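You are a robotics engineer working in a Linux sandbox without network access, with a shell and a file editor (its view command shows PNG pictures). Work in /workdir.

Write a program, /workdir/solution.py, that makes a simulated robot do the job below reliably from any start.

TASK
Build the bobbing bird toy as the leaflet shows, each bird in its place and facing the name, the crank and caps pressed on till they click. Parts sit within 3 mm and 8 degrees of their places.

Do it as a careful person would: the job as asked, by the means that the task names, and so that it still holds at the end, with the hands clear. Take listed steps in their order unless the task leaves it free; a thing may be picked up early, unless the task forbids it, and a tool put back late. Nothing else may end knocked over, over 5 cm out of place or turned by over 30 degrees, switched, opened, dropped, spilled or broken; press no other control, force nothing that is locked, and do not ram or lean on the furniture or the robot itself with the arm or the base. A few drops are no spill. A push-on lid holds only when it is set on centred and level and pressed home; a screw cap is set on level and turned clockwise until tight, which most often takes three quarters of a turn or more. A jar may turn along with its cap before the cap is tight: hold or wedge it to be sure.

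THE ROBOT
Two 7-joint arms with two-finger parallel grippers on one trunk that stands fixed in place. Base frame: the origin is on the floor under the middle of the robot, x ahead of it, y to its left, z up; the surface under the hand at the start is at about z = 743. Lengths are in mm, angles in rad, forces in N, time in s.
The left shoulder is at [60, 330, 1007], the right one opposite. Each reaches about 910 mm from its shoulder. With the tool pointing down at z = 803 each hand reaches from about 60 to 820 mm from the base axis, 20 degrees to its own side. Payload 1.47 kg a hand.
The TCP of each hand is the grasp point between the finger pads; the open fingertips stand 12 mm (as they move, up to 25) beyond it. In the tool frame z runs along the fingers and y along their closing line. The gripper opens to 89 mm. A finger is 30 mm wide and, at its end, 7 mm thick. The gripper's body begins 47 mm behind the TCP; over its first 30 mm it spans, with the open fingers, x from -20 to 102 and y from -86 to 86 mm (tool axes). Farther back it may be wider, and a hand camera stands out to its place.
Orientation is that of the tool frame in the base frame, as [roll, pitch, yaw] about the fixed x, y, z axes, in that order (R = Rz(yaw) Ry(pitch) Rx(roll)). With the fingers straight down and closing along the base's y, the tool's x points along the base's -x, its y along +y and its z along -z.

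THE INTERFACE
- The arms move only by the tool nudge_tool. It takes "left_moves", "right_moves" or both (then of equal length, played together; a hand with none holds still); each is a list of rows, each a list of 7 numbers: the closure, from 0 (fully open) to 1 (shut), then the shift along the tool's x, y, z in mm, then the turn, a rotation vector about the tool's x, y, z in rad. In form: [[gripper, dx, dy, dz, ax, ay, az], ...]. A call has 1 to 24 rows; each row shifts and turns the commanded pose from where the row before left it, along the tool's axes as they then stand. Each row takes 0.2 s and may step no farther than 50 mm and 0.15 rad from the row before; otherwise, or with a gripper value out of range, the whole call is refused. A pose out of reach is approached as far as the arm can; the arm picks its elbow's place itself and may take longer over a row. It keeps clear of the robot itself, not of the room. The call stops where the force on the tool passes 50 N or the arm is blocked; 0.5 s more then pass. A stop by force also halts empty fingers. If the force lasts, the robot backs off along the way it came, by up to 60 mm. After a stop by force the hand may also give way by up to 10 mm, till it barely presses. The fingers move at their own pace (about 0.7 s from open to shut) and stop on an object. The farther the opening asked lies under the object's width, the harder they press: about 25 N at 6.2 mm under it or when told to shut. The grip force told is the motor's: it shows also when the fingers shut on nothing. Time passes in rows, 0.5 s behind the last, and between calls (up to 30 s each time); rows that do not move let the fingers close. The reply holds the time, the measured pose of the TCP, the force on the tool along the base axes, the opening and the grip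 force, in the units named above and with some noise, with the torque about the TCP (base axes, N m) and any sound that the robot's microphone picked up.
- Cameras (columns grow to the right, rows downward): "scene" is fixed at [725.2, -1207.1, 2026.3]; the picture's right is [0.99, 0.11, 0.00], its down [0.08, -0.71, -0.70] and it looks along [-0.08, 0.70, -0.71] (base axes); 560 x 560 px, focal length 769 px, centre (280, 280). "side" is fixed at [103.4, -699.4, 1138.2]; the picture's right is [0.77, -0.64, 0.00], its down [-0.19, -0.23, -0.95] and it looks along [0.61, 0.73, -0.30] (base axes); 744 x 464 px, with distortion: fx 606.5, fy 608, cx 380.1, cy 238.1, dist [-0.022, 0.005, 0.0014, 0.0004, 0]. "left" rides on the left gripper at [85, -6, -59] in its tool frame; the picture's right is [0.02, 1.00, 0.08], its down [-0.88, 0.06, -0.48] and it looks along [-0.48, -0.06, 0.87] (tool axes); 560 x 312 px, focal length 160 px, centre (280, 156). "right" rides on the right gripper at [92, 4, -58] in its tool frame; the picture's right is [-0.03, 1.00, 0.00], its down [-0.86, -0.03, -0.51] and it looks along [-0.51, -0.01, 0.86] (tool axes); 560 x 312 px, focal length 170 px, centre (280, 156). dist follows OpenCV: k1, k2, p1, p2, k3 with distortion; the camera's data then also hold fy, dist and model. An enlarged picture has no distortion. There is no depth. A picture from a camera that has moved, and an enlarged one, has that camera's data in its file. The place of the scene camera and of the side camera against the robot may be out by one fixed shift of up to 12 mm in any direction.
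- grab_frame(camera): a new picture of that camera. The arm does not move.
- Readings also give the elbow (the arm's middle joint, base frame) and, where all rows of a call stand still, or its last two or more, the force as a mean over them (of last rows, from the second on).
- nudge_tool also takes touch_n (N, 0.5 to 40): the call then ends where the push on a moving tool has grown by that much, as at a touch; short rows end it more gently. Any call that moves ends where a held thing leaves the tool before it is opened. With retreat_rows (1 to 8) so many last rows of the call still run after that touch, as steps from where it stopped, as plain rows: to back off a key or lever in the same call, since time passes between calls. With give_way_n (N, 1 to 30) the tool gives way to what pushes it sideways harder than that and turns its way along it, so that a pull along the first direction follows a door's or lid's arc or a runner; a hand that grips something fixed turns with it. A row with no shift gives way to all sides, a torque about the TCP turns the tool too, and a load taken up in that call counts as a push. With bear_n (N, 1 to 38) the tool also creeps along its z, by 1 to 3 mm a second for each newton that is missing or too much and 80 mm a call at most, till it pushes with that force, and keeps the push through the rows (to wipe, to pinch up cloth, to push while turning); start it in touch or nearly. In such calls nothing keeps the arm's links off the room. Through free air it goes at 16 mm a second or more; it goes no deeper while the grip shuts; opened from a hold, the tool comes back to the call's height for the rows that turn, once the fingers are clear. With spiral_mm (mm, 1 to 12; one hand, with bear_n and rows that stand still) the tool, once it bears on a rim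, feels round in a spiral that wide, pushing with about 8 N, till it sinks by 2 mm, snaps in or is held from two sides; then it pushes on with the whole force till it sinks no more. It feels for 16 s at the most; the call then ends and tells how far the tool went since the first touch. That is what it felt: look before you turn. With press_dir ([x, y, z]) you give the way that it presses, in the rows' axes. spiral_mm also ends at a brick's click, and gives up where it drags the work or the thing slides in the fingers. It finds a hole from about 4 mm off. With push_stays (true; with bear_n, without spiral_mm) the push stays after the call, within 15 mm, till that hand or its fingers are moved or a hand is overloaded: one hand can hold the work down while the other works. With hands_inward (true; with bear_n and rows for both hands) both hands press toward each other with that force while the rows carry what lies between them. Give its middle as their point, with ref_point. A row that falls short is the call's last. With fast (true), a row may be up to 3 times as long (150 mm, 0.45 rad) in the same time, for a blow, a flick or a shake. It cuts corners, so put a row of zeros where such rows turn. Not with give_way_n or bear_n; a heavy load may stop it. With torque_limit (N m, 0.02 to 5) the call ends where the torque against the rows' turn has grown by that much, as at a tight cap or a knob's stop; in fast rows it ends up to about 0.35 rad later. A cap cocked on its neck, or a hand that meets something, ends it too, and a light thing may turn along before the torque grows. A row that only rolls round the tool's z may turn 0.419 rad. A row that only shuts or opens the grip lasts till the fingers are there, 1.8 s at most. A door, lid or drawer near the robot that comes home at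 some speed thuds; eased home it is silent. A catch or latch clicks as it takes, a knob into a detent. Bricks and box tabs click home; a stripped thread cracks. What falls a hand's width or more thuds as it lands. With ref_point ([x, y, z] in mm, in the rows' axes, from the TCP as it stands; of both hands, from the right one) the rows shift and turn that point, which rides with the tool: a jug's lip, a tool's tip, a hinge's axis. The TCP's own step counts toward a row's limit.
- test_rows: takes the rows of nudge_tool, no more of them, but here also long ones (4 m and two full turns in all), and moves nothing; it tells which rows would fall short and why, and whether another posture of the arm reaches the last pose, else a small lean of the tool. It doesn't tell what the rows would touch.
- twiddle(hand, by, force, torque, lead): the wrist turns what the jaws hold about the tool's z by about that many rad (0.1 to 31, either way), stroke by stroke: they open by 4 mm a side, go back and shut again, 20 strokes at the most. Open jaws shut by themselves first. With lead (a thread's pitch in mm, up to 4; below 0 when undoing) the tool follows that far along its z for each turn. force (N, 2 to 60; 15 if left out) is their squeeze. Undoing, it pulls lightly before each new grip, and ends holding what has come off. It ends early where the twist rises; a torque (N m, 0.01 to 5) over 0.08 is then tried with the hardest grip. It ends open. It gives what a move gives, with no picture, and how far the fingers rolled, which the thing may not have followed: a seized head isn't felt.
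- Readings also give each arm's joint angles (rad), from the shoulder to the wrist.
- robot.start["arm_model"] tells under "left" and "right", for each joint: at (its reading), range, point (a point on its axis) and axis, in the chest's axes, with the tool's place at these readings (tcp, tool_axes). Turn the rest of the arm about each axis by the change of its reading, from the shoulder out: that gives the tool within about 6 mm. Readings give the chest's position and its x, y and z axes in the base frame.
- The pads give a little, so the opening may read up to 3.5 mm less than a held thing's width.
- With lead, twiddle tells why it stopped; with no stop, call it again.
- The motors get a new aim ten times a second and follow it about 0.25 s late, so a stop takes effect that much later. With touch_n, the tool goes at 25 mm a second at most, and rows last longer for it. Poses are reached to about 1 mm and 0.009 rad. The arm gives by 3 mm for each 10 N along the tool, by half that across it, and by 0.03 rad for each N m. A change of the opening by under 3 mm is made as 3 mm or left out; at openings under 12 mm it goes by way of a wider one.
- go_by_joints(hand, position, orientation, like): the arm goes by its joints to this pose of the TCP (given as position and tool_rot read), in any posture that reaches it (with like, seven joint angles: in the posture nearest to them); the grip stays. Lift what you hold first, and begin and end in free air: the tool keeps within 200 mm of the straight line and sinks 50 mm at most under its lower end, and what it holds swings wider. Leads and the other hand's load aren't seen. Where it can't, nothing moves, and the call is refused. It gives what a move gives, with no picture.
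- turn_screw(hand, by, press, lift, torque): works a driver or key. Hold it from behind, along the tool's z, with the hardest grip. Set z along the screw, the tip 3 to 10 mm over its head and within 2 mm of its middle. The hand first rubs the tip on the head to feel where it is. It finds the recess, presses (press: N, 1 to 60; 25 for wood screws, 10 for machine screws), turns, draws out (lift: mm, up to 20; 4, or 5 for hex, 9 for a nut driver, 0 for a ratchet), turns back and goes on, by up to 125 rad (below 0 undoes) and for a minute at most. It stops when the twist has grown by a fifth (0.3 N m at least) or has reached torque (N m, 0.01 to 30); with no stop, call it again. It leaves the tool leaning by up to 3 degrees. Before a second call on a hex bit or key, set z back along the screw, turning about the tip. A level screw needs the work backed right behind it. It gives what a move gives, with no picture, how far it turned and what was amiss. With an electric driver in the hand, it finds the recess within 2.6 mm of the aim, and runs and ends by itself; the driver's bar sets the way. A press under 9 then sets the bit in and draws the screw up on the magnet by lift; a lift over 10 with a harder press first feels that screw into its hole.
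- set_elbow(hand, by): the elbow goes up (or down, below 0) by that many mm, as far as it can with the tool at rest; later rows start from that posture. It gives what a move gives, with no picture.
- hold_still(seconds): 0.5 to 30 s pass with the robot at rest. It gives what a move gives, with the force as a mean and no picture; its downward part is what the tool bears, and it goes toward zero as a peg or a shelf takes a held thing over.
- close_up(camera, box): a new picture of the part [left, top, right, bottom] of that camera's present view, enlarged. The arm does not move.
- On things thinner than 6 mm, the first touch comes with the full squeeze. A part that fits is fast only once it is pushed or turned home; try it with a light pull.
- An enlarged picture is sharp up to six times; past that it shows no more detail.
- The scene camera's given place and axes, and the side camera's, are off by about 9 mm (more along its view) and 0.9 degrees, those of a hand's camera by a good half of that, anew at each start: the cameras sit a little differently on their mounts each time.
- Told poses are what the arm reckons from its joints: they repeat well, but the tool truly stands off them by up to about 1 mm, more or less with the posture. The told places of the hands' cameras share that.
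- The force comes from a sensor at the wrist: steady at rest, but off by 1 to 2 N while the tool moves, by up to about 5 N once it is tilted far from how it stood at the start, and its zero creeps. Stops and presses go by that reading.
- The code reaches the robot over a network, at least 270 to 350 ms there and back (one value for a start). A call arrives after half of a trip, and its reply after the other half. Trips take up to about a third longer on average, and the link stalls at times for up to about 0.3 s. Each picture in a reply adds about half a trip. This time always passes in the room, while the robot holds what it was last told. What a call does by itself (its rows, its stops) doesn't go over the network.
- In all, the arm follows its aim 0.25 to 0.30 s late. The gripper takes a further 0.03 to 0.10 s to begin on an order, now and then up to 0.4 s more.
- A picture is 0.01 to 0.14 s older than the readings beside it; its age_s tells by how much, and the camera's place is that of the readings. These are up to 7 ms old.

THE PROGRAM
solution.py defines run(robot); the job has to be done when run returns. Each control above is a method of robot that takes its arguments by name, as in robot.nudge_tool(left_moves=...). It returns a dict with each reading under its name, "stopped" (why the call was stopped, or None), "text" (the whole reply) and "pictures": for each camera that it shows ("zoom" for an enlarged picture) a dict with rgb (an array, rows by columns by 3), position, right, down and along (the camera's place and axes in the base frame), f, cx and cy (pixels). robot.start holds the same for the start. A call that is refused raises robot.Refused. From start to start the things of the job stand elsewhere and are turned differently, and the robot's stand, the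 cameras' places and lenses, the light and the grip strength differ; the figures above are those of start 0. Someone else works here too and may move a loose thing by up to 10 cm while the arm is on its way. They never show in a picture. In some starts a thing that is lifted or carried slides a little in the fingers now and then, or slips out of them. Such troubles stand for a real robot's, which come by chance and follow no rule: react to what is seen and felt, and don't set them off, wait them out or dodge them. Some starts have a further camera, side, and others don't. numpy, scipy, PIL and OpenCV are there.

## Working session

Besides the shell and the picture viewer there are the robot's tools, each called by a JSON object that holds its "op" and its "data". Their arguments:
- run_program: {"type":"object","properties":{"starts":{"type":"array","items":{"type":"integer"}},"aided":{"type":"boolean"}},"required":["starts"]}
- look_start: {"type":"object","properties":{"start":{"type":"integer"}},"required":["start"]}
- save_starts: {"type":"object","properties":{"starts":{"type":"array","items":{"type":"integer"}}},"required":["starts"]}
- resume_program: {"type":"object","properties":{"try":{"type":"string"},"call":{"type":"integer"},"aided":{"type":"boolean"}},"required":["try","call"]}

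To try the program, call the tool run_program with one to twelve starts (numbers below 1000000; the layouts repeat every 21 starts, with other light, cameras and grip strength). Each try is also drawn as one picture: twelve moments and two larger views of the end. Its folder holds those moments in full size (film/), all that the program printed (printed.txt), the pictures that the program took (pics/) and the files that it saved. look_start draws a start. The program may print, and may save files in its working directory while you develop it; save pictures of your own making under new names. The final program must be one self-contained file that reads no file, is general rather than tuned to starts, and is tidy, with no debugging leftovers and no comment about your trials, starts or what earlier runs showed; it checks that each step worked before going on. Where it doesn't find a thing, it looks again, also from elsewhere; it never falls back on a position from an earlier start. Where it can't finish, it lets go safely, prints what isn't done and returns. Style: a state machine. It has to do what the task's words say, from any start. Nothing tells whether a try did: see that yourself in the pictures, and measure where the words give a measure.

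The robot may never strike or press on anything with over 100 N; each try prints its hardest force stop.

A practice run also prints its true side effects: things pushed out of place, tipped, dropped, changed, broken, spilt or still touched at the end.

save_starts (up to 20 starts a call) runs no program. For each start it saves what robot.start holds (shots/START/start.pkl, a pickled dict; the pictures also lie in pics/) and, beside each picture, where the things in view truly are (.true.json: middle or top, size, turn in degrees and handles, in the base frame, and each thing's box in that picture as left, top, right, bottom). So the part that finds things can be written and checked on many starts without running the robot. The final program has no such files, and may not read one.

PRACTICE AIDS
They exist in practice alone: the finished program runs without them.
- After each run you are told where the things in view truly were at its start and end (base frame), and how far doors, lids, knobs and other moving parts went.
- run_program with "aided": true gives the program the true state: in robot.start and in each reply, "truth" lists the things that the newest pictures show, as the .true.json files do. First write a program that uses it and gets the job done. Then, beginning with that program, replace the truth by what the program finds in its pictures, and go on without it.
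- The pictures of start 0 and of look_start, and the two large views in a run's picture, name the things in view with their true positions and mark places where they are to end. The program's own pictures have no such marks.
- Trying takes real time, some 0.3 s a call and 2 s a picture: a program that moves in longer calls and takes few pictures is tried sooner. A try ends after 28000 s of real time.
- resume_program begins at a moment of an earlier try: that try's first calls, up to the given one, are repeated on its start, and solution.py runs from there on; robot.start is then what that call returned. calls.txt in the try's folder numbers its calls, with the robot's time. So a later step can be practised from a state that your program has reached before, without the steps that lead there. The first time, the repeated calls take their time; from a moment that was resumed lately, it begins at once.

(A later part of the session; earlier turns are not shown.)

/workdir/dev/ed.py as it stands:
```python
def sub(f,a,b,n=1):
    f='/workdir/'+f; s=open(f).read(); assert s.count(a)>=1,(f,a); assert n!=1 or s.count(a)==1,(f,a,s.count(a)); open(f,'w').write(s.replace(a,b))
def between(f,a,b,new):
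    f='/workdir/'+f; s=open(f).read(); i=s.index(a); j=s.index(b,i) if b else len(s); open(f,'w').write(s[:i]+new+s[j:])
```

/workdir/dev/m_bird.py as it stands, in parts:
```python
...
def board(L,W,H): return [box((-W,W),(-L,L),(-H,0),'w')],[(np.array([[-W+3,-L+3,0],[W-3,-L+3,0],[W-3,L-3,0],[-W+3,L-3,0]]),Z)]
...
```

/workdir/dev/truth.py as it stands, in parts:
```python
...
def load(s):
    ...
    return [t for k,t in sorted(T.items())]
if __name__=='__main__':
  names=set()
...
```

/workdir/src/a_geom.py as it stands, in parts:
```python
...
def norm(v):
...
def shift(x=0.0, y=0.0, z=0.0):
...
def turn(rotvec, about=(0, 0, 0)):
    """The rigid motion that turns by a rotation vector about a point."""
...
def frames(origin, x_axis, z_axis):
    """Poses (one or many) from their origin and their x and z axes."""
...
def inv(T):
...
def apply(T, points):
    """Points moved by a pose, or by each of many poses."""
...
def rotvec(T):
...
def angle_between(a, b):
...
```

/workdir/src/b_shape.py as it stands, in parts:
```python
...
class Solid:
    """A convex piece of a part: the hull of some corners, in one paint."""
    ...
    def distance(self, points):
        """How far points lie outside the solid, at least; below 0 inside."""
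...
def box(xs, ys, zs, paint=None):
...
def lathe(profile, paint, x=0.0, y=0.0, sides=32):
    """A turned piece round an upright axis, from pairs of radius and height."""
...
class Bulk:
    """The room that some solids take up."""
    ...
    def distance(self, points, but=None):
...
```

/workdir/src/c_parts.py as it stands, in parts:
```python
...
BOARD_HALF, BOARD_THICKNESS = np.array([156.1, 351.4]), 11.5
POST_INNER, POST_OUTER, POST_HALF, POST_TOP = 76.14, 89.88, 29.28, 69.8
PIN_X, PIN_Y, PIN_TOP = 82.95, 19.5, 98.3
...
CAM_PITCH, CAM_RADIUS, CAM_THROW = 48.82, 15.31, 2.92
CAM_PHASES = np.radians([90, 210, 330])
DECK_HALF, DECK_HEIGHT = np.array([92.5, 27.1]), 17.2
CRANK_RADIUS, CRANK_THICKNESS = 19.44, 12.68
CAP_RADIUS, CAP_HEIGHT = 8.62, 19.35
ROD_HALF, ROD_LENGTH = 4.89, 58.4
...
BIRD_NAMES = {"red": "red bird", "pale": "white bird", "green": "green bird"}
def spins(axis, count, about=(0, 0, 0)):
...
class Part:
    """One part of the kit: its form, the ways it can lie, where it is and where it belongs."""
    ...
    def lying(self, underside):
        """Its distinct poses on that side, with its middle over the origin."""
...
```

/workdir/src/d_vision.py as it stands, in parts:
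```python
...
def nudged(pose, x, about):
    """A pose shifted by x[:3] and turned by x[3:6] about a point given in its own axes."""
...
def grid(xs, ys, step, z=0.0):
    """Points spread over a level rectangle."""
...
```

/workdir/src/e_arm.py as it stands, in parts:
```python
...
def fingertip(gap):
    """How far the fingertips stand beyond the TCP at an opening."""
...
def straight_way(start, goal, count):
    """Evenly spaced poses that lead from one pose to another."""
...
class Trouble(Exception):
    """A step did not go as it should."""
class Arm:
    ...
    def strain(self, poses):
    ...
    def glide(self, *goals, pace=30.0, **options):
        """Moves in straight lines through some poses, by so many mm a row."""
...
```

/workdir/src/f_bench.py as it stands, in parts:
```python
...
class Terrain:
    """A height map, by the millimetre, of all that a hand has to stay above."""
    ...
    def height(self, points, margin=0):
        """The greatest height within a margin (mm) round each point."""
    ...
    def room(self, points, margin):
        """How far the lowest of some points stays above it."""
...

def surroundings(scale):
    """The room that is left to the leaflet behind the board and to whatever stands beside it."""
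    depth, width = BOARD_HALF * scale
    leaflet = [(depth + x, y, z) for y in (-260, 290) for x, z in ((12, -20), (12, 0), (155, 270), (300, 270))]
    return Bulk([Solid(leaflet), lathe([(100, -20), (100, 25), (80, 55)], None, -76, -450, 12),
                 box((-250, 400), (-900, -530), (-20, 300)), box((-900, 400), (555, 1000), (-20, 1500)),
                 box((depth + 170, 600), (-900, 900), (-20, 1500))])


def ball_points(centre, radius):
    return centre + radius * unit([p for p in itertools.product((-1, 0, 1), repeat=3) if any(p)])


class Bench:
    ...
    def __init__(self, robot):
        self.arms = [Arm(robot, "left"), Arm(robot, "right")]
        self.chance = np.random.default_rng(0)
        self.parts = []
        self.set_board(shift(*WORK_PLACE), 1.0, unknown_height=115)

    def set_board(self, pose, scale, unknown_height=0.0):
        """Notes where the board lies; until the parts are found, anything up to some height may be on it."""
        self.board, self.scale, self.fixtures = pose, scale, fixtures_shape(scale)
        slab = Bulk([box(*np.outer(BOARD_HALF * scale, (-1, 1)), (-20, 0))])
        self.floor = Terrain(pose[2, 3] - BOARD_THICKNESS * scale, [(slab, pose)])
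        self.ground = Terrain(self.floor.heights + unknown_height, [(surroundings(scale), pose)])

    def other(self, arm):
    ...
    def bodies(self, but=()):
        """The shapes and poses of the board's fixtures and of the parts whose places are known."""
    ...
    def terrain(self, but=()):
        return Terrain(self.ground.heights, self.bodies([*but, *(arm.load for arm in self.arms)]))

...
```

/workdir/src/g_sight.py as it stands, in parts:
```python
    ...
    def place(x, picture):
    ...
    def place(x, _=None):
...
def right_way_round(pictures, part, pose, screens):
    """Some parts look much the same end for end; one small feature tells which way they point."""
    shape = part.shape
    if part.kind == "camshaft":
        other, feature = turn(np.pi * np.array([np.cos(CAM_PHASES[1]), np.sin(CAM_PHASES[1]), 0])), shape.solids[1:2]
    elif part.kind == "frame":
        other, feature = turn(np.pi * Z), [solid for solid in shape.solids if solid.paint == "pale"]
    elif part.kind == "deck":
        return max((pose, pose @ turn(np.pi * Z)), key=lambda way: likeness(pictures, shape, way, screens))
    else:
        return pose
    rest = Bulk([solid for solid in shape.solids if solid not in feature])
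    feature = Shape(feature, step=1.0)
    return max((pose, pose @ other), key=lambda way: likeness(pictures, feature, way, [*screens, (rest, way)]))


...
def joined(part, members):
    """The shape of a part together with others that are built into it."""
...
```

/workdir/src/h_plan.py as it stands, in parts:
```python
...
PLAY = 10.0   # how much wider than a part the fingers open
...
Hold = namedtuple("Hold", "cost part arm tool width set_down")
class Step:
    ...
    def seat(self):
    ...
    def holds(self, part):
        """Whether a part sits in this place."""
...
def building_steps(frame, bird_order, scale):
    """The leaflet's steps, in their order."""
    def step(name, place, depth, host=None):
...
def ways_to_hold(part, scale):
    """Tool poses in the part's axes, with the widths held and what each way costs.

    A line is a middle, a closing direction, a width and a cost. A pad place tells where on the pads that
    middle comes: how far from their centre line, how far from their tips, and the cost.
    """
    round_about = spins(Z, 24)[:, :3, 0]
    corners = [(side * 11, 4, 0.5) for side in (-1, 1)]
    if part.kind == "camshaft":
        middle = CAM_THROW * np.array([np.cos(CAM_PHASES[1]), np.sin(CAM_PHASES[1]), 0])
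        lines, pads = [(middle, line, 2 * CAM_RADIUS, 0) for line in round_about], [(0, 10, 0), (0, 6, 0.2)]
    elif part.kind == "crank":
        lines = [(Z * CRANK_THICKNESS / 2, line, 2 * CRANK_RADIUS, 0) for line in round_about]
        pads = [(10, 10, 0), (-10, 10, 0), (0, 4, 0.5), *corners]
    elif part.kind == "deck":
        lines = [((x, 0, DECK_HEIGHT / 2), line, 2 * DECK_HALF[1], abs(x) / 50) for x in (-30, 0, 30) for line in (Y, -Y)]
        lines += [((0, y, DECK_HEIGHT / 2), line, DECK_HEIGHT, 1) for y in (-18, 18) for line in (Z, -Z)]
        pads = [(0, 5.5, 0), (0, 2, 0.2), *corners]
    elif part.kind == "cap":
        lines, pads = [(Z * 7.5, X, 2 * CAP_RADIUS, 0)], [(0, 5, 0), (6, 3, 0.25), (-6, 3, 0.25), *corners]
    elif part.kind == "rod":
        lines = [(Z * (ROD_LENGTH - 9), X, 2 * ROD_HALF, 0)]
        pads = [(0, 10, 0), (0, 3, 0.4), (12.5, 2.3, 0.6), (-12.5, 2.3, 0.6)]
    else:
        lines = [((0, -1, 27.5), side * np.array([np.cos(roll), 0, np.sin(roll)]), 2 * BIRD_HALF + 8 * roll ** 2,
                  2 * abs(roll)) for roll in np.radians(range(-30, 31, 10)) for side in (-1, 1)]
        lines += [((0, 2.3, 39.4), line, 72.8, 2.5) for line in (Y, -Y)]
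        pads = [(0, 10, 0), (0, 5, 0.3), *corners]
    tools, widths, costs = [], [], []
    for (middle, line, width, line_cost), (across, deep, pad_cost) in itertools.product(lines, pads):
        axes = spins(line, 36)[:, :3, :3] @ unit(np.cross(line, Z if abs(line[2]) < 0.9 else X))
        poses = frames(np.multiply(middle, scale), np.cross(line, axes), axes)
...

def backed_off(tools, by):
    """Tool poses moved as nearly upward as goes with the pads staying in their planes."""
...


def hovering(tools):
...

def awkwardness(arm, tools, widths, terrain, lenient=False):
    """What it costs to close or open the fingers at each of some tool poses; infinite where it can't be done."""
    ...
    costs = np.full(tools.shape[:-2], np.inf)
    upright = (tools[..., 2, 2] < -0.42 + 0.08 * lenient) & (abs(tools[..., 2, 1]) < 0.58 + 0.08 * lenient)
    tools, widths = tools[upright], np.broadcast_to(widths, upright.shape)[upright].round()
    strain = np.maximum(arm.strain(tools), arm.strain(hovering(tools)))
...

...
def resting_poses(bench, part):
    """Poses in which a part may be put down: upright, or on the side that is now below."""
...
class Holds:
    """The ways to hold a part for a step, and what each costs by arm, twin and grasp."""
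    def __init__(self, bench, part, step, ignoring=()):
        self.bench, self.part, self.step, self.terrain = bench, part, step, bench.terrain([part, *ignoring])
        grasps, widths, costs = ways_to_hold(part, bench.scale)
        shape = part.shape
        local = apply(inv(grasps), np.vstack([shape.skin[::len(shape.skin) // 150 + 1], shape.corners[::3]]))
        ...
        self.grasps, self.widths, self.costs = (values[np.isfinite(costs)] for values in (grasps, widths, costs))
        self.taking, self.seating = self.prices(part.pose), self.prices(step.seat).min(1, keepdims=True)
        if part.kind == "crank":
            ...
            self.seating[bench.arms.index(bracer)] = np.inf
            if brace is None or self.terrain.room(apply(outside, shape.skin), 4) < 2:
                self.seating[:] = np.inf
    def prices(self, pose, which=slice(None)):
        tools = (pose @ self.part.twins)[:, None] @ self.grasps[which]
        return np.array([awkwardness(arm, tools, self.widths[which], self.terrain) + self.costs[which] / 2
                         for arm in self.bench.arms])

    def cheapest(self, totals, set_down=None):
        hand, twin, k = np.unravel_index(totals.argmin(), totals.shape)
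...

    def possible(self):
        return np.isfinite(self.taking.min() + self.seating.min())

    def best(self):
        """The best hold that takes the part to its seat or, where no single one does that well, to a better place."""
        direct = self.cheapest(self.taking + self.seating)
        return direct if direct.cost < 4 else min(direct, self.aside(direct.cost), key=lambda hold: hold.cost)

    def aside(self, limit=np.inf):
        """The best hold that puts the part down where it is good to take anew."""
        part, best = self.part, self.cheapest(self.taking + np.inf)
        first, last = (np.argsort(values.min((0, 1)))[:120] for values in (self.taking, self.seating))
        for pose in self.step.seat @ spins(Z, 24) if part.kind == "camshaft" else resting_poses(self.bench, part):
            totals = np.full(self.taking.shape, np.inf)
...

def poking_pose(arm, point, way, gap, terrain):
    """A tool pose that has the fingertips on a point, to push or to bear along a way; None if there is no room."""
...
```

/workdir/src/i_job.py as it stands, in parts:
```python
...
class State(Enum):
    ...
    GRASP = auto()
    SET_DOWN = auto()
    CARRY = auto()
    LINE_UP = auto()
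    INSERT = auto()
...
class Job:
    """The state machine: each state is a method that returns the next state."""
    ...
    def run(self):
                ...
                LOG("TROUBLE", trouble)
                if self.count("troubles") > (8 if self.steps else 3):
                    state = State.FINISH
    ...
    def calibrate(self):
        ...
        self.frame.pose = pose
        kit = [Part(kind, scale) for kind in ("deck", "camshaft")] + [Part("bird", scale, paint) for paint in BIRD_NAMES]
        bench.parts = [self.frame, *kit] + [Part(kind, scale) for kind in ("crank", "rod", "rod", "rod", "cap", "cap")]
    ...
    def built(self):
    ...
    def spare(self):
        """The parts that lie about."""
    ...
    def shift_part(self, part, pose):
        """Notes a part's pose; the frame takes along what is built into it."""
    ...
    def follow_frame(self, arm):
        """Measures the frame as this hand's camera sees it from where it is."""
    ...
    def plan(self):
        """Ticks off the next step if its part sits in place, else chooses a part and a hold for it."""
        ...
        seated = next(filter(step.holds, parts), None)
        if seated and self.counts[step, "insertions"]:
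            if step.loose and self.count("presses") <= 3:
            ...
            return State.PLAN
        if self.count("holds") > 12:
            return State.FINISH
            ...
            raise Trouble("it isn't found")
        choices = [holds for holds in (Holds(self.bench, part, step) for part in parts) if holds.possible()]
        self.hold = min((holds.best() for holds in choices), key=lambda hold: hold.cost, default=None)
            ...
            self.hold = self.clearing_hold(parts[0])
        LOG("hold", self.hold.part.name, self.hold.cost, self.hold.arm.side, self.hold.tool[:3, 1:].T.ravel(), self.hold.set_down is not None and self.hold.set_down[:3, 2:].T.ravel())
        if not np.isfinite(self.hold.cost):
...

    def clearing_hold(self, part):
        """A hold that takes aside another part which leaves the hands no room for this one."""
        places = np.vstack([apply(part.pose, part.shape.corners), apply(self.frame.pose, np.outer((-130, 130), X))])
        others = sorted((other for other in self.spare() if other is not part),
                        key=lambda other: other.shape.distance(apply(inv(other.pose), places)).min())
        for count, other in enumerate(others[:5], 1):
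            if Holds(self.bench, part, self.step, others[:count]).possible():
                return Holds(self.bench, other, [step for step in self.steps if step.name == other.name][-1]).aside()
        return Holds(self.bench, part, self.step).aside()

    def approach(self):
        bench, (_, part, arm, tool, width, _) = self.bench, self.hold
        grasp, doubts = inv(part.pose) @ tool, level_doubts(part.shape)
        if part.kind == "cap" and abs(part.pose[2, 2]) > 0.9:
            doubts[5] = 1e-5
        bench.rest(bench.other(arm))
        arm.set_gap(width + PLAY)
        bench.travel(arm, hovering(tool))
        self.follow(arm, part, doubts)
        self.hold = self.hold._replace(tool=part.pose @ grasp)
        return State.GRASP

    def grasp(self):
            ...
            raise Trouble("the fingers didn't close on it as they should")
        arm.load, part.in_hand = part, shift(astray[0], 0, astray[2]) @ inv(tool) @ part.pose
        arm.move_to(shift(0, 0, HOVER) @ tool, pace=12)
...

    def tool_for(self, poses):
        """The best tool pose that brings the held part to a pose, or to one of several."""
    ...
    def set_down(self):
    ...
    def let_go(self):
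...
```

```bash
cd /workdir && cat > /tmp/x/e3.py <<'EOF'
exec(open('/workdir/dev/ed.py').read())
f='src/h_plan.py'
sub(f,'''    if part.kind == "camshaft":
        middle = CAM''','''    if part.kind == "frame":
        lines = [((x, 0, POST_TOP - 6), line, 2 * POST_HALF, 0) for x in (-PIN_X, PIN_X) for line in (Y, -Y)]
        pads = [(0, 6, 0)]
    elif part.kind == "camshaft":
        middle = CAM''')
sub(f,'''def poking_pose(''','''def toy_slides(bench, members):
    """Holds on a post that slide the toy to free places on the board, the nearest first."""
    frame = bench.parts[0]
    start, toy, terrain = frame.pose, joined(frame, members), bench.terrain([frame, *members])
    grasps, widths, _ = clear_of(toy, bench.arms[0], *ways_to_hold(frame, bench.scale))
    moves = [[*aside, 0, 0, angle] for aside in grid((-120, 80), (-120, 120), 40) for angle in (0, -0.4, 0.4)]
    for move in sorted(moves, key=lambda move: norm(move[:2]) + 100 * abs(move[5]))[1:]:
        pose = nudged(start, move, (0, 0, 0))
        swept = apply(np.array(straight_way(start, pose, 8)[1:]), toy.skin)
        borne = bench.floor.height(apply(pose, grid((-80, 80), (-30, 30), 20))).min() > bench.board[2, 3] - 1
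        if borne and terrain.room(swept, 5).min() > -3:
            costs = np.array([awkwardness(arm, np.array([start @ grasps, pose @ grasps]), widths, terrain).sum(0)
                              for arm in bench.arms])
            hand, k = np.unravel_index(costs.argmin(), costs.shape)
            if np.isfinite(costs.min()):
                yield Hold(costs.min(), frame, bench.arms[hand], start @ grasps[k], widths[k], pose)


def poking_pose(''')
between(f,"        grasps, widths, costs = ways_to_hold(part, bench.scale)\n","        self.taking, self.seating =","""        self.grasps, self.widths, self.costs = clear_of(part.shape, bench.arms[0], *ways_to_hold(part, bench.scale))
""")
sub(f,"apply(outside, shape.skin)","apply(outside, part.shape.skin)")
sub(f,'''def backed_off(''','''def clear_of(shape, arm, grasps, widths, costs):
    """Those ways to hold a shape in which the opened hand doesn't touch it."""
    points = np.vstack([shape.skin[::len(shape.skin) // int(6 * shape.radius) + 1], shape.corners[::3]])
    clear = np.zeros(len(grasps), bool)
    for width in np.unique(widths):
        for batch in np.array_split(np.flatnonzero(widths == width), 20):
            clear[batch] = arm.hand(width + PLAY)[0].distance(apply(inv(grasps[batch]), points)).min(1) > 3
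    return grasps[clear], widths[clear], costs[clear]


def backed_off(''')
f='src/i_job.py'
sub(f,"    SET_DOWN = auto()\n","    SET_DOWN = auto()\n    SLIDE_TOY = auto()\n")
between(f,"        choices = [holds for holds in","        LOG(\"hold\"","""        choices = [holds.best() for holds in (Holds(self.bench, part, step) for part in parts) if holds.possible()]
        self.hold = min(choices or [self.clearing_hold(parts[0])], key=lambda hold: hold.cost)
""")
between(f,"    def clearing_hold(self, part):","    def approach(self):",'''    def clearing_hold(self, part):
        """A hold that moves what leaves the hands no room for a part: another part, or the toy itself."""
        bench, frame, start = self.bench, self.frame, self.frame.pose
        places = np.vstack([apply(part.pose, part.shape.corners), apply(start, np.outer((-130, 130), X))])
        others = sorted((other for other in self.spare() if other is not part),
                        key=lambda other: other.shape.distance(apply(inv(other.pose), places)).min())
        for count, other in enumerate(others, 1):
            if Holds(bench, part, self.step, others[:count]).possible():
                hold = Holds(bench, other, [step for step in self.steps if step.name == other.name][-1]).aside()
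                if np.isfinite(hold.cost):
                    return hold
                others = []
                break
        for hold in toy_slides(bench, self.built()):
            self.shift_part(frame, hold.set_down)
            helps = Holds(bench, part, self.step, others).possible()
            self.shift_part(frame, start)
            if helps:
                return hold
        return Holds(bench, part, self.step).aside()

''')
sub(f,'''        arm.load, part.in_hand = part, shift(''','''        if part is self.frame:
            return State.SLIDE_TOY
        arm.load, part.in_hand = part, shift(''')
sub(f,'''    def tool_for(self, poses):''','''    def slide_toy(self):
        arm, frame = self.hold.arm, self.frame
        grasp = inv(frame.pose) @ self.hold.tool
        arm.glide(self.hold.set_down @ grasp, pace=5, touch_n=18)
        self.shift_part(frame, arm.pose @ inv(grasp))
        self.let_go()
        self.follow_frame(arm)
        return State.PLAN

    def tool_for(self, poses):''')
EOF
python /tmp/x/e3.py; cat > dev/synth.py <<'EOF'
exec(open('/workdir/dev/env.py').read())
class Rb: start=pickle.load(open('/workdir/shots/0/start.pkl','rb')); Refused=KeyError
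def LOG(*a): pass
def lie(part,board,x,y,yaw,under=None,z=None,bench=None):
    p=part.lying(part.undersides[0] if under is None else np.array(under,float))[0]
    p=board@shift(x,y,0)@turn(Z*np.radians(yaw))@p
    if z is None: z=bench.floor.height(apply(p,part.shape.skin)).max()-board[2,3]
    return shift(0,0,z)@p
def layout(seed,fallen=0.0,wild=0.0):
    g=np.random.default_rng(seed); U=g.uniform; job=Job(Rb); b=job.bench; k=U(.945,1.02)
    yaw=U(-7,11); B=shift(U(604,690),U(-85,60)+max(yaw,0)*9,U(742,762))@turn(Z*np.radians(yaw)); b.set_board(B,k)
    job.frame=Part('frame',k); b.parts=[job.frame]+[Part(n,k) for n in('deck','camshaft')]+[Part('bird',k,p) for p in BIRD_NAMES]+[Part(n,k) for n in('crank','rod','rod','rod','cap','cap')]
    fr,deck,shaft,b1,b2,b3,crank,r1,r2,r3,c1,c2=b.parts
    def put(part,f):
        for _ in range(200):
            p=lie(part,B,*f(),bench=b); sk=apply(p,part.shape.skin)
            if Terrain(0,b.bodies()).height(sk,4).max()==0: part.pose=p; return
        raise SystemExit('no room')
    shaft.pose=B@shift(88.2*k,0.5*k,23.5*k)@frames(0.,X,-Y if g.random()<.75 else Y)@turn(Z*U(0,6.28))
    crank.pose=lie(crank,B,-68*k,-206*k,0,z=0)
    for r,y in zip((r1,r2,r3),(193,241,289)): r.pose=lie(r,B,73.2*k,y*k,0,z=0)
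    flip=g.random()<.25
    put(fr,lambda:(U(-67,2),U(-45,110) if flip else U(-35,26),(90 if flip else -90)+np.clip(g.normal(0,13),-28,28)))
    put(deck,lambda:(U(-200,-98),U(20,255),U(0,360)))
    def under(p): return p.undersides[g.integers(1,len(p.undersides))] if g.random()<fallen else None
    for p in(b1,b2,b3): put(p,lambda:(U(-57,149),U(-368,-139),U(0,360),under(p)))
    r=(r1,r2,r3)[g.integers(3)]; y=apply(inv(B),r.pose[:3,3])[1]; r.pose=None; put(r,lambda:(U(42,50),y+U(-15,15),U(0,360)))
    put(c1,lambda:(U(-50,100),U(-10,365),U(0,360),X if g.random()<.1 else under(c1)))
    put(c2,lambda:(U(100,156)*k,U(30,330),U(0,360),under(c2)))
    for p in (shaft,crank,r1,deck,b1,c1):
        if g.random()<wild:
            p.pose=None; put(p,lambda:(U(-150,130),U(-330,330),U(0,360),under(p)))
    job.steps=building_steps(fr,list(g.permutation(list(BIRD_NAMES))),k)
    return job
def simulate(job):
    b=job.bench; o=''; ok=True
    while True:
        t=time.time()
        try: st=job.plan()
        except Trouble as e:
            if job.count('troubles')<3: o+='!'; continue
            st=State.FINISH
        if st==State.INSPECT: return ok,o
        s=job.step
        if st==State.FINISH:
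            p=[p for p in job.spare() if p.name==s.name][0]; H=Holds(b,p,s); ok=False
            o+=f' FAIL({s.name} at {apply(p.pose,p.shape.centre)[:2].round()} b{apply(inv(b.board)@p.pose,p.shape.centre)[:2].round()} up{p.pose[2,:3].round(1)} take {H.taking.min():.1f} seat {H.seating.min():.1f})'; s.part=p; p.pose=s.seat; continue
        h=job.hold; dt=time.time()-t
        if h.set_down is None: s.part=h.part; h.part.pose=s.seat; o+=f' {s.name[:3]}'
        elif h.part is job.frame: o+=f' SLIDE{(h.set_down-job.frame.pose)[:2,3].round()}{57.3*rotvec(h.set_down@inv(job.frame.pose))[2]:.0f}'; job.shift_part(job.frame,h.set_down)
        else: h.part.pose=h.set_down; o+=f' *{h.part.name[:3]}'
        if dt>15: o+=f'({dt:.0f}s)'
if __name__=='__main__':
    a,c=map(int,sys.argv[1:3]); fallen,wild=map(float,sys.argv[3:5])
    for s in range(a,c):
        t=time.time(); job=layout(s,fallen,wild); B=job.bench.board[:2,3].round(); ok,o=simulate(job); print(s,B,'ok' if ok else 'BAD',' '.join(o.split()),'%.0fs'%(time.time()-t),flush=True)
EOF
export OMP_NUM_THREADS=1 OPENBLAS_NUM_THREADS=1; (timeout 550 python dev/synth.py 0 20 0 0 > /tmp/x/a.txt 2>&1 &  timeout 550 python dev/synth.py 20 40 0 0 > /tmp/x/b.txt 2>&1; wait); cat /tmp/x/a.txt /tmp/x/b.txt
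```

```text
0 [608. -83.] ok *cam cam cra dec cap cap rod rod rod gre red whi 7s
1 [616. 144.] ok *cam cam cra dec cap cap rod rod rod whi gre red 6s
2 [674. -72.] BAD *cam cam *cra cra dec cap!! FAIL(cap at [827. 205.] b[145. 281.] up[0. 0. 1.] take inf seat 0.0) rod rod rod red gre whi 51s
3 [673.  -1.] BAD *cam *cam *cam *cam *cam *cam *cam *cam *cam *cam *cam *cam FAIL(camshaft at [655. -23.] b[-17. -24.] up[-0.5 -0.9 0. ] take 0.1 seat 0.1) *cra cra dec cap cap rod rod rod gre red whi 17s
4 [688. -53.] BAD *cam *cam *cam *cam *cam *cam *cam *cam *cam *cam *cam *cam FAIL(camshaft at [679. -10.] b[-7. 43.] up[-0.3 -1. 0. ] take 0.4 seat 0.4) *cra cra dec cap cap rod rod rod whi gre red 18s
5 [648.  24.] ok *cam *cam *cam *cam *cam *cam *cam *cam *cam *cam *cam cam *cra cra dec cap cap rod rod rod gre whi red 19s
6 [636. -31.] ok *cam *cam *cam *cam *cam *cam *cam cam *red cra dec cap *rod cap rod rod rod gre red whi 17s
7 [671.  30.] BAD *cam *cam *cam *cam *cam *cam *cam *cam *cam *cam *cam *cam FAIL(camshaft at [661. 18.] b[-11. -10.] up[-0.5 -0.9 0. ] take 0.2 seat 0.1) cra dec cap cap rod rod rod *whi whi *gre gre *red red 25s
8 [631. 126.] ok *cam *cam *cam *cam *cam *cam *cam *cam *cam *cam *cam cam cra dec cap cap rod rod rod *red red whi gre 18s
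9 [656.  28.] BAD !! FAIL(camshaft at [746. 29.] b[90. 4.] up[ 0.8 -0.6 0. ] take 1.2 seat 0.0) cra dec cap cap rod rod rod red whi gre 8s
10 [675. -63.] BAD *cam *cam *cam *cam *cam *cam *cam *cam *cam *cam *cam *cam FAIL(camshaft at [638. -42.] b[-39. 20.] up[ 0.5 -0.9 0. ] take 0.0 seat 0.0) cra dec cap cap rod rod rod *red red whi gre 17s
11 [656. -63.] BAD SLIDE[0. 0.]-23 *cam *cam *cam *cam *cam *cam *cam *cam *cam *cam *cam FAIL(camshaft at [653. -8.] b[-1. 55.] up[ 0.5 -0.9 0. ] take 0.1 seat 0.1) *cra cra dec cap cap rod rod rod whi gre red 22s
12 [620.  31.] ok *cam *cam *cam cam *cra cra dec cap cap rod rod rod gre whi red 10s
13 [674.  28.] ok *cam cam *cra cra dec cap SLIDE[-40. 0.]-0 cap rod rod rod gre whi red 10s
14 [664.  40.] BAD *cam cam cra!! FAIL(deck at [472. 213.] b[-194. 172.] up[0. 0. 1.] take inf seat 0.0) cap cap rod rod rod red gre whi 89s
15 [634.  -9.] ok *cam *cam *cam cam cra dec cap cap rod rod rod whi red gre 7s
16 [612. -28.] ok *cam cam cra SLIDE[ 0. -40.]-0 dec cap cap rod rod rod gre whi red 12s
17 [652. -32.] BAD *cam *cam *cam *cam *cam *cam *cam *cam *cam *cam *cam *cam FAIL(camshaft at [632. -68.] b[-17. -38.] up[ 0.9 -0.5 0. ] take 0.0 seat 0.0) *cra cra dec cap cap rod rod rod red whi gre 16s
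18 [628. -20.] BAD *cam *cam *cam *cam *cam *cam *cam *cam *cam *cam *cam *cam FAIL(camshaft at [597. -55.] b[-34. -31.] up[-0.9 -0.5 0. ] take 0.0 seat 0.0) cra dec cap cap rod rod rod gre red whi 14s
19 [628.  11.] ok *cam cam cra dec cap cap rod rod rod whi red gre 6s
20 [614.   2.] ok cam cra dec cap cap rod rod rod whi gre red 6s
21 [665. -37.] ok cam *cra cra dec cap cap rod rod rod red whi gre 8s
22 [612.  10.] BAD *cam *cam *cam *cam *cam *cam *cam *cam *cam *cam *cam *cam FAIL(camshaft at [548. 9.] b[-63. -5.] up[ 0.5 -0.9 0. ] take 0.0 seat 0.0) *cra cra dec *cap cap!! FAIL(cap at [774. 245.] b[149. 244.] up[0. 0. 1.] take inf seat 0.0) rod rod rod whi red gre 57s
23 [615. -28.] ok *cam *cam *cam cam *cra cra dec cap cap rod rod rod red gre whi 11s
24 [653.  -9.] ok *cam cam *cra cra dec cap cap rod rod rod whi gre red 9s
25 [623. -32.] ok cam cra dec cap cap rod rod rod red whi gre 6s
26 [610.  18.] ok *cam *cam *cam *cam *cam cam cra dec cap cap rod rod rod gre whi red 11s
27 [614. -38.] ok *cam *cam *cam *cam *cam *cam cam cra dec cap *rod *rod cap rod rod rod red whi gre 14s
28 [670.   0.] ok *cam cam *gre cra dec cap cap rod rod rod *red red gre *whi whi 15s
29 [649. -28.] BAD *cam *cam *cam *cam *cam *cam *cam *cam *cam *cam *cam *cam FAIL(camshaft at [584. -54.] b[-66. -24.] up[ 0.3 -1. 0. ] take 0.0 seat 0.0) cra dec cap cap rod rod rod whi red gre 18s
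30 [612.   7.] ok *cam cam cra dec cap cap rod rod rod gre whi red 8s
31 [662. -16.] ok *cam cam *cra cra dec cap SLIDE[-40. -0.]0 cap rod rod rod red gre whi 12s
32 [636.  -8.] BAD *cam *cam *cam *cam *cam *cam *cam *cam *cam *cam *cam *cam FAIL(camshaft at [627. -20.] b[-10. -11.] up[-0.3 -1. 0. ] take 0.0 seat 0.0) cra dec cap cap rod rod rod red whi gre 15s
33 [682. -19.] ok *cam *cam *cam *cam cam cra dec cap cap rod rod rod whi red gre 8s
34 [625.  88.] ok *cam *cam *cam *cam *cam *cam *cam *cam *cam *cam *cam cam cra dec cap cap rod rod rod gre red whi 13s
35 [684.  64.] BAD *cam *cam *cam *cam *cam *cam *cam *cam *cam *cam *cam *cam FAIL(camshaft at [673. 80.] b[-11. 16.] up[ 0.7 -0.7 0. ] take 0.0 seat 0.0) cra dec cap cap rod rod rod gre whi!! FAIL(red bird at [ 635. -296.] b[ -57. -358.] up[0. 0. 1.] take inf seat 0.2) 74s
36 [681. -25.] BAD *cam *cam *cam *cam *cam *cam *cam *cam *cam *cam *cam *cam FAIL(camshaft at [632. -55.] b[-49. -30.] up[ 0. -1. 0.] take 0.0 seat 0.0) cra dec cap!! FAIL(cap at [823. 100.] b[143. 124.] up[0. 0. 1.] take inf seat 0.0) rod rod rod whi gre red 35s
37 [610.  61.] ok cam cra dec cap cap rod rod rod whi gre red 5s
38 [666.   7.] ok *cam *cam cam cra dec cap SLIDE[-40. 0.]0 cap rod rod rod whi red gre 8s
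39 [616. -16.] ok *cam *cam *cam cam cra dec cap cap rod rod rod gre whi red 7s
```

```bash
cd /workdir && cat > /tmp/x/e4.py <<'EOF'
exec(open('/workdir/dev/ed.py').read())
f='src/h_plan.py'
between(f,"        for pose in self.step.seat @ spins(Z, 24) if","def toy_slides",'''        places = [(pose, 2 + 20 * (part.kind == "camshaft")) for pose in resting_poses(self.bench, part)]
        if part.kind == "camshaft":
            places = [(pose, 2) for pose in self.step.seat @ spins(Z, 24)] + places
        for pose, price in places:
            totals = np.full(self.taking.shape, np.inf)
            totals[..., first] = self.taking[..., first] + self.prices(pose, first).min(1, keepdims=True) + price
            if totals.min() < min(best.cost, limit):
                onward = np.min(self.prices(pose, last) + self.seating[..., last])
                to_right = angle_between((pose @ part.twins)[:, 2, :3], self.step.seat[2, :3]).min()
                hold = self.cheapest(totals + min(onward, 15 + 6 * to_right + 2 * self.bench.chance.random()), pose)
                best = min(best, hold, key=lambda hold: hold.cost)
        return best


''')
sub('dev/synth.py',"; s.part=p; p.pose=s.seat; continue","; snap(job,p); s.part=p; p.pose=s.seat; continue")
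sub('dev/synth.py',"def simulate","""def snap(job,p):
    h=job.bench.terrain().heights-job.bench.board[2,3]; im=cv2.applyColorMap(np.uint8(np.clip((h+15)*1.8,0,255)),cv2.COLORMAP_TURBO)
    c=apply(p.pose,p.shape.centre)[:2]-Terrain.ORIGIN; cv2.circle(im,(int(c[1]),int(c[0])),int(p.shape.radius+6),(255,255,255),2)
    cv2.imwrite(f'/tmp/x/fail{job.seed}.png',im[250:900,300:1400][::-1,::-1])
def simulate""")
sub('dev/synth.py',"job=Job(Rb); b","job=Job(Rb); job.seed=seed; b")
sub('dev/synth.py',"for s in range(a,c):","for s in map(int,sys.argv[5:]) if sys.argv[5:] else range(a,c):")
EOF
python /tmp/x/e4.py; export OMP_NUM_THREADS=1 OPENBLAS_NUM_THREADS=1; (timeout 550 python dev/synth.py 0 0 0 0 2 14 9 3 4 > /tmp/x/a.txt 2>&1 &  timeout 550 python dev/synth.py 0 0 0 0 22 35 36 11 > /tmp/x/b.txt 2>&1; wait); cat /tmp/x/a.txt /tmp/x/b.txt; python dev/mont.py /tmp/x/m.png 2 0.55 /tmp/x/fail*.png
```

```text
2 [674. -72.] BAD *cam cam *cra cra dec cap!! FAIL(cap at [827. 205.] b[145. 281.] up[0. 0. 1.] take inf seat 0.0) rod rod rod red gre whi 53s
14 [664.  40.] BAD *cam cam cra!! FAIL(deck at [472. 213.] b[-194. 172.] up[0. 0. 1.] take inf seat 0.0) cap cap rod rod rod red gre whi 107s
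9 [656.  28.] BAD !! FAIL(camshaft at [746. 29.] b[90. 4.] up[ 0.8 -0.6 0. ] take 1.2 seat 0.0) cra dec cap cap rod rod rod red whi gre 12s
3 [673.  -1.] ok *cam *cam *cam *cam *cam cam *cra cra dec cap cap rod rod rod gre red whi 18s
4 [688. -53.] ok *cam *cam *cam *cam cam *cra cra dec cap cap rod rod rod whi gre red 18s
22 [612.  10.] BAD *cam *cam *cam cam *cra cra dec *cap cap!! FAIL(cap at [774. 245.] b[149. 244.] up[0. 0. 1.] take inf seat 0.0) rod rod rod whi red gre 52s
35 [684.  64.] BAD *cam *cam *cam *cam *cam cam cra dec cap cap rod rod rod gre whi!! FAIL(red bird at [ 635. -296.] b[ -57. -358.] up[0. 0. 1.] take inf seat 0.2) 83s
36 [681. -25.] BAD *cam *cam *cam *cam *cam *cam cam cra dec cap!! FAIL(cap at [823. 100.] b[143. 124.] up[0. 0. 1.] take inf seat 0.0) rod rod rod whi gre red 42s
11 [656. -63.] ok SLIDE[0. 0.]-23 *cam *cam *cam *cam cam *cra cra dec cap cap rod rod rod whi gre red 26s
```

View /tmp/x/m.png

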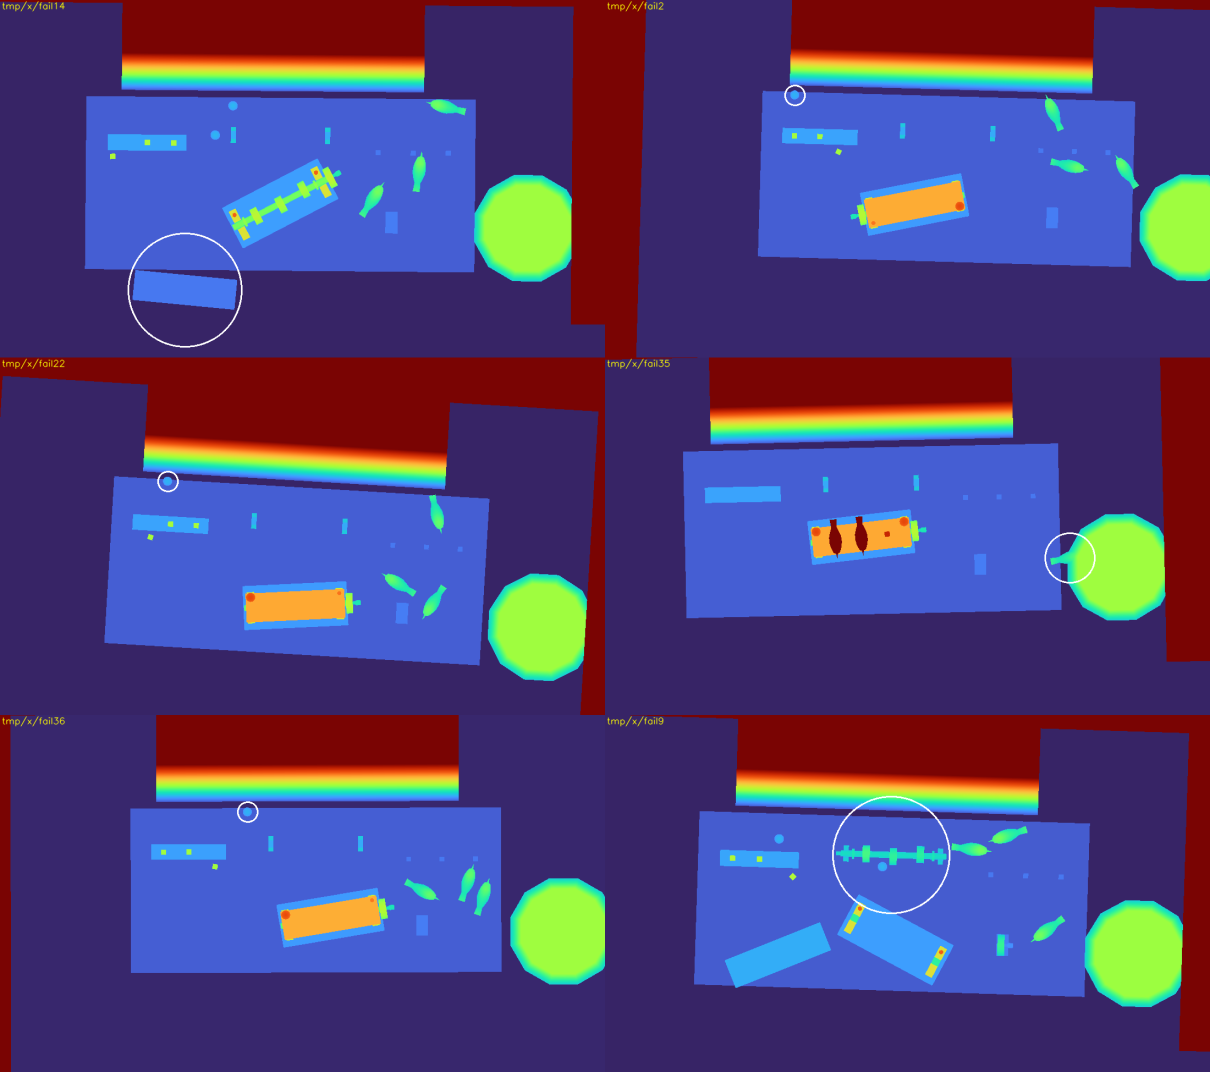

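```bash
cd /workdir && cat > /tmp/x/t12.py <<'EOF'
import sys; sys.argv=sys.argv[:1]; __name__='x'
exec(open('/workdir/dev/synth.py').read())
for seed in (22,36,2):
  job=layout(seed); b=job.bench; part=b.parts[-1]; step=job.steps[3]; print(seed,b.scale)
  h=Holds(b,part,step,b.parts[1:]); print(h.taking.min())
  tools=((part.pose@part.twins)[:,None]@h.grasps).reshape(-1,4,4); tools=tools[tools[:,2,2]<-0.42]
  arm=b.arms[0]; s=np.maximum(arm.strain(tools),arm.strain(hovering(tools))); tools=tools[s<1]; tilt=np.degrees(angle_between(tools[:,:3,2],-Z)).round()
  w=np.vstack([arm.hand(27)[1],arm.hand(17)[1]]); P=apply(tools,w); r=P[...,2]-h.terrain.height(P,2)
  for t in np.unique(tilt):
      m=np.flatnonzero(tilt==t); k=m[r[m].min(1).argmax()]; print(t,len(m),r[k].min().round(2),w[r[k].argmin()],tools[k,:3,0])
job=layout(9); b=job.bench; h=Holds(b,b.parts[2],job.steps[0]); print(np.isfinite(h.taking).sum((1,2)))
for a in (0,1):
  for k in np.flatnonzero(np.isfinite(h.taking[a,0])): print(a,(b.parts[2].pose@h.grasps[k])[:3,:3].T.ravel())
EOF
python /tmp/x/t12.py
```

```text
22 0.9724760186574057
inf
10.0 100 0.52 [16.  -8.5 25.1] [-0.96  0.23 -0.17]
20.0 100 -2.88 [-16.   -8.5  25.1] [0.94 0.03 0.34]
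30.0 80 -6.13 [16.   20.5  24.92] [0.83 0.25 0.5 ]
40.0 60 -6.61 [16.   20.5  24.92] [0.65 0.4  0.64]
50.0 60 0.89 [-16.   -8.5  25.1] [ 0.63 -0.15  0.77]
60.0 57 0.96 [-16.   -8.5  25.1] [ 0.49 -0.12  0.87]
36 0.9585474818418127
inf
20.0 18 -2.98 [16.  -8.5 25.1] [-0.92  0.17 -0.34]
30.0 60 -0.41 [16.  -8.5 25.1] [-0.85  0.15 -0.5 ]
40.0 32 -0.72 [-16.   -20.5   24.92] [-0.72 -0.26 -0.64]
50.0 40 0.79 [-16.   -8.5  25.1] [ 0.37 -0.53  0.77]
60.0 40 0.86 [-16.   -8.5  25.1] [ 0.45 -0.21  0.87]
2 0.9646209100686987
inf
20.0 47 -1.18 [-16.   -20.5   24.92] [-0.94 -0.03 -0.34]
30.0 74 -0.37 [-16.   -8.5  25.1] [ 0.84 -0.19  0.5 ]
40.0 40 -2.87 [16.   20.5  24.92] [0.65 0.41 0.64]
50.0 32 0.83 [-16.   -8.5  25.1] [0.55 0.34 0.77]
60.0 45 0.9 [-16.   -8.5  25.1] [ 0.44 -0.23  0.87]
[0 3]
1 [-0.02  0.87  0.5   1.   -0.03  0.09  0.1   0.5  -0.86]
1 [-0.04  0.77  0.64  1.   -0.03  0.09  0.09  0.64 -0.76]
1 [ 0.02 -0.87 -0.5  -1.    0.03 -0.09  0.1   0.5  -0.86]
```

```bash
cd /workdir && cat > /tmp/x/e5.py <<'EOF'
exec(open('/workdir/dev/ed.py').read())
f='src/h_plan.py'
between(f,'''        middle = CAM_THROW * np''','''    elif part.kind == "crank":''','''        lines = [((CAM_THROW * np.cos(phase), CAM_THROW * np.sin(phase), z), line, 2 * CAM_RADIUS, abs(z) / 25)
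                 for z, phase in zip((-CAM_PITCH, 0, CAM_PITCH), CAM_PHASES) for line in round_about]
        pads = [(0, 10, 0), (0, 6, 0.2)]
''')
sub(f,'''        lines = [((x, 0, DECK_HEIGHT / 2), line, 2 * DECK_HALF[1], abs(x) / 50) for x in (-30, 0, 30) for line in (Y, -Y)]
''','''        lines = [((x, 0, DECK_HEIGHT / 2), line, 2 * DECK_HALF[1], (x / 40) ** 2)
                 for x in (-55, -30, 0, 30, 55) for line in (Y, -Y)]
''')
sub(f,"pads = [(0, 5.5, 0), (0, 2, 0.2), *corners]","pads = [(0, 5.5, 0), (0, 2, 0.2), (0, -4.3, 2.5), *corners]")
sub(f,'''        lines, pads = [(Z * 7.5, X, 2 * CAP_RADIUS, 0)], [(0, 5, 0), (6, 3, 0.25), (-6, 3, 0.25), *corners]
''','''        lines = [(Z * 7.5, X, 2 * CAP_RADIUS, 0), (Z * 9, X, 2 * CAP_RADIUS, 0.4)]
        pads = [(0, 5, 0), (6, 3, 0.25), (-6, 3, 0.25), *corners]
''')
between(f,"    def possible(self):","    def aside(",'''    def best(self):
        """The best hold that takes the part to its seat or, where no single one does that well, to a better place."""
        direct = self.cheapest(self.taking + self.seating)
        if direct.cost < 4 or np.isinf(self.taking.min() + self.seating.min()):
            return direct
        return min(direct, self.aside(direct.cost), key=lambda hold: hold.cost)

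''')
sub(f,"return np.array([awkwardness(arm, tools, self.widths[which], self.terrain) + self.costs[which] / 2\n                         for arm in self.bench.arms])",
"return np.array([awkwardness(arm, tools, self.widths[which], self.terrain, self.bench.cramped)\n                         for arm in self.bench.arms]) + self.costs[which] / 2")
f='src/f_bench.py'
between(f,"def surroundings(scale):","def ball_points",'''def surroundings(scale, leeway):
    """The room that is left to the leaflet behind the board and to whatever stands beside it."""
    depth = BOARD_HALF[0] * scale + 24 - leeway
    leaflet = [(depth + x, y, z) for y in (-260, 290) for x, z in ((0, -20), (0, 0), (143, 270), (290, 270))]
    heap = [(64 + 3 * leeway, -20), (64 + 3 * leeway, 2 * leeway), (44 + 3 * leeway, 31 + 2 * leeway)]
    return Bulk([Solid(leaflet), lathe(heap, None, -76, -450, 12), box((-250, 400), (-900, -530), (-20, 300)),
                 box((-900, 400), (555, 1000), (-20, 1500)), box((depth + 158, 600), (-900, 900), (-20, 1500))])


''')
sub(f,"        self.ground = Terrain(self.floor.heights + unknown_height, [(surroundings(scale), pose)])\n",
"""        self.grounds = [Terrain(self.floor.heights + unknown_height, [(surroundings(scale, leeway), pose)]).heights
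                        for leeway in (12, 0)]
""")
sub(f,"Terrain(self.ground.heights, ","Terrain(self.grounds[self.cramped], ")
sub(f,"        self.parts = []\n","        self.parts = []\n        self.cramped = False  # whether the hands have to make do with less leeway\n")
f='src/i_job.py'
between(f,"        choices = [holds.best() for holds in","    def approach(self):",'''        for cramped in (False, True):
            self.bench.cramped = cramped
            hold = min((Holds(self.bench, part, step).best() for part in parts), key=lambda hold: hold.cost)
            self.hold = hold if np.isfinite(hold.cost) else self.clearing_hold(parts[0])
            if self.hold:
                LOG("hold", self.hold.part.name, self.hold.cost, cramped, self.hold.arm.side, self.hold.tool[:3, 1:].T.ravel(), self.hold.set_down is not None and self.hold.set_down[:3, 2:].T.ravel())
                return State.APPROACH
        raise Trouble("no hand can take it from where it lies to its place")

    def clearing_hold(self, part):
        """A hold that moves what leaves the hands no room for a part: another part, or the toy itself."""
        bench, frame, start = self.bench, self.frame, self.frame.pose

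        def possible_without(things):
            return np.isfinite(Holds(bench, part, self.step, things).best().cost)

        places = np.vstack([apply(part.pose, part.shape.skin), apply(start, np.outer((-130, 130), X))])
        others = sorted((other for other in self.spare() if other is not part),
                        key=lambda other: other.shape.distance(apply(inv(other.pose), places)).min())
        if others and possible_without(others):
            other = next(other for count, other in enumerate(others, 1) if possible_without(others[:count]))
            hold = Holds(bench, other, [step for step in self.steps if step.name == other.name][-1]).aside()
            if np.isfinite(hold.cost):
                return hold
            others = []
        if np.isfinite(Holds(bench, part, self.step, [frame, *self.built(), *others]).taking.min()):
            for hold in toy_slides(bench, self.built()):
                self.shift_part(frame, hold.set_down)
                helps = possible_without(others)
                self.shift_part(frame, start)
                if helps:
                    return hold
        return None

''')
sub(f,'''        if seated and self.counts[step, "insertions"]:''','''        if seated and (self.counts[step, "insertions"] or self.counts[step, "holds"] > 10):''')
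sub(f,'if self.count("holds") > 12:','if self.count("holds") > 16:')
sub('dev/synth.py',"        if dt>15:","        if b.cramped: o+='~'\n        if dt>15:")
sub('dev/synth.py',"@turn(Z*U(0,6.28))","@turn(Z*(U(0,6.28)*(seed%10==9)))")
sub('dev/synth.py',"frames(0.,X,-Y if g.random()<.75 else Y)","turn(Z*np.pi*(g.random()>.75))@frames(0.,X,-Y)")
sub('dev/synth.py',"if job.count('troubles')<3:","if job.count('troubles')<1:")
EOF
python /tmp/x/e5.py; rm /tmp/x/fail*; export OMP_NUM_THREADS=1 OPENBLAS_NUM_THREADS=1; (timeout 560 python dev/synth.py 0 50 0 0 > /tmp/x/a.txt 2>&1 &  timeout 560 python dev/synth.py 50 100 0 0 > /tmp/x/b.txt 2>&1; wait); cat /tmp/x/a.txt /tmp/x/b.txt | wc -l; cat /tmp/x/a.txt /tmp/x/b.txt | grep 'BAD\|SLIDE\|~\|Err\|File\|(..s)'
```

```text
78
13 [674.  28.] ok cam *cra cra dec cap SLIDE[-40. 0.]-0 cap rod rod rod gre whi red 16s
16 [612. -28.] ok cam cra SLIDE[ 0. -40.]-0 dec cap cap rod rod rod gre whi red 16s
31 [662. -16.] ok *cam cam *cra cra dec cap SLIDE[-40. -0.]0 cap rod rod rod red gre whi 19s
35 [684.  64.] ok cam cra dec cap cap rod rod rod gre whi red~ 9s
54 [611.  20.] BAD cam cra dec cap FAIL(cap at [676. 376.] b[ 79. 353.] up[-1. 0. 0.] take inf seat 0.0) rod rod rod gre whi~ red 17s
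61 [662.  80.] ok cam cra dec cap cap rod rod rod red whi~ *gre gre 14s
62 [671.  15.] ok *cam cam cra dec cap SLIDE[-40. -0.]0 cap rod rod rod *gre gre whi red 19s
63 [621.  86.] BAD cam cra dec cap *cap *cap *cap *cap *cap *cap *cap *cap *cap *cap *cap *cap *cap *cap *cap *cap FAIL(cap at [530. -23.] b[-110. -90.] up[-1. 0. 0.] take 0.0 seat 0.0) rod rod rod red *whi whi gre 67s
70 [632. 109.] ok cam *gre cra dec cap cap rod rod rod red whi~ gre 18s
```

```bash
cd /workdir && cat > /tmp/x/e6.py <<'EOF'
exec(open('/workdir/dev/ed.py').read())
f='src/h_plan.py'
sub(f,"""(Z * 9, X, 2 * CAP_RADIUS, 0.4)]""","""(Z * 9, X, 2 * CAP_RADIUS, 0.4), (Z * 9.7, Z, CAP_HEIGHT, 2)]""")
sub(f,"""        lines = [(Z * (ROD_LENGTH - 9), X, 2 * ROD_HALF, 0)]
""","""        lines = [(Z * (ROD_LENGTH - 9), X, 2 * ROD_HALF, 0), (Z * ROD_LENGTH / 2, Z, ROD_LENGTH, 2)]
""")
sub(f,"""        pads = [(10, 10, 0), (-10, 10, 0)""","""        lines += [(Z * CRANK_THICKNESS / 2 + 12 * out, line, CRANK_THICKNESS, 2)
                  for out in round_about[::4] for line in (Z, -Z)]
        pads = [(10, 10, 0), (-10, 10, 0)""")
sub(f,"""        lines += [((0, 2.3, 39.4), line, 72.8, 2.5) for line in (Y, -Y)]
""","""        lines += [((0, 2.3, 39.4), line, 72.8, 4) for line in (Y, -Y)] + [(Z * 8.5, line, 20.4, 2) for line in (Y, -Y)]
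""")
sub(f,"""        first, last = (np.argsort(values.min((0, 1)))[:120] for values in (self.taking, self.seating))
""","")
sub(f,"""            totals = np.full(self.taking.shape, np.inf)
""","""            first, last = self.promising(pose, self.taking), self.promising(pose, self.seating)
            totals = np.full(self.taking.shape, np.inf)
""")
sub(f,"""    def cheapest(self""",'''    def promising(self, pose, prices):
        """The cheapest grasps among those that keep the fingers above the board as the part lies in a pose."""
        tools = (pose @ self.part.twins)[:, None] @ self.grasps
        x, y, z, height = np.moveaxis(tools[..., 2, :], -1, 0)
        lowest = height + z * fingertip(self.widths) - 16 * abs(x) - abs(y) * self.widths / 2
        good = np.any(from_above(tools, self.bench.cramped) & (lowest > self.bench.board[2, 3] + 1), axis=0)
        return np.argsort(np.where(good, prices.min((0, 1)), np.inf))[:100]

    def cheapest(self''')
sub(f,"""    upright = (tools[..., 2, 2] < -0.42 + 0.08 * lenient) & (abs(tools[..., 2, 1]) < 0.58 + 0.08 * lenient)
""","""    upright = from_above(tools, lenient)
""")
sub(f,"def awkwardness(",'''def from_above(tools, lenient):
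    return (tools[..., 2, 2] < -0.42 + 0.08 * lenient) & (abs(tools[..., 2, 1]) < 0.58 + 0.08 * lenient)


def awkwardness(''')
EOF
python /tmp/x/e6.py; rm /tmp/x/fail*; export OMP_NUM_THREADS=1 OPENBLAS_NUM_THREADS=1; (timeout 570 python dev/synth.py 100 130 0.3 0.3 > /tmp/x/a.txt 2>&1 & (python dev/synth.py 0 0 0 0 54 63;  timeout 500 python dev/synth.py 130 160 0.3 0.3) > /tmp/x/b.txt 2>&1; wait); cat /tmp/x/a.txt /tmp/x/b.txt
```

```text
Still running in the background as job /tmp/bash_jobs.1000/c8dbc039b312 (pid 11890).
```

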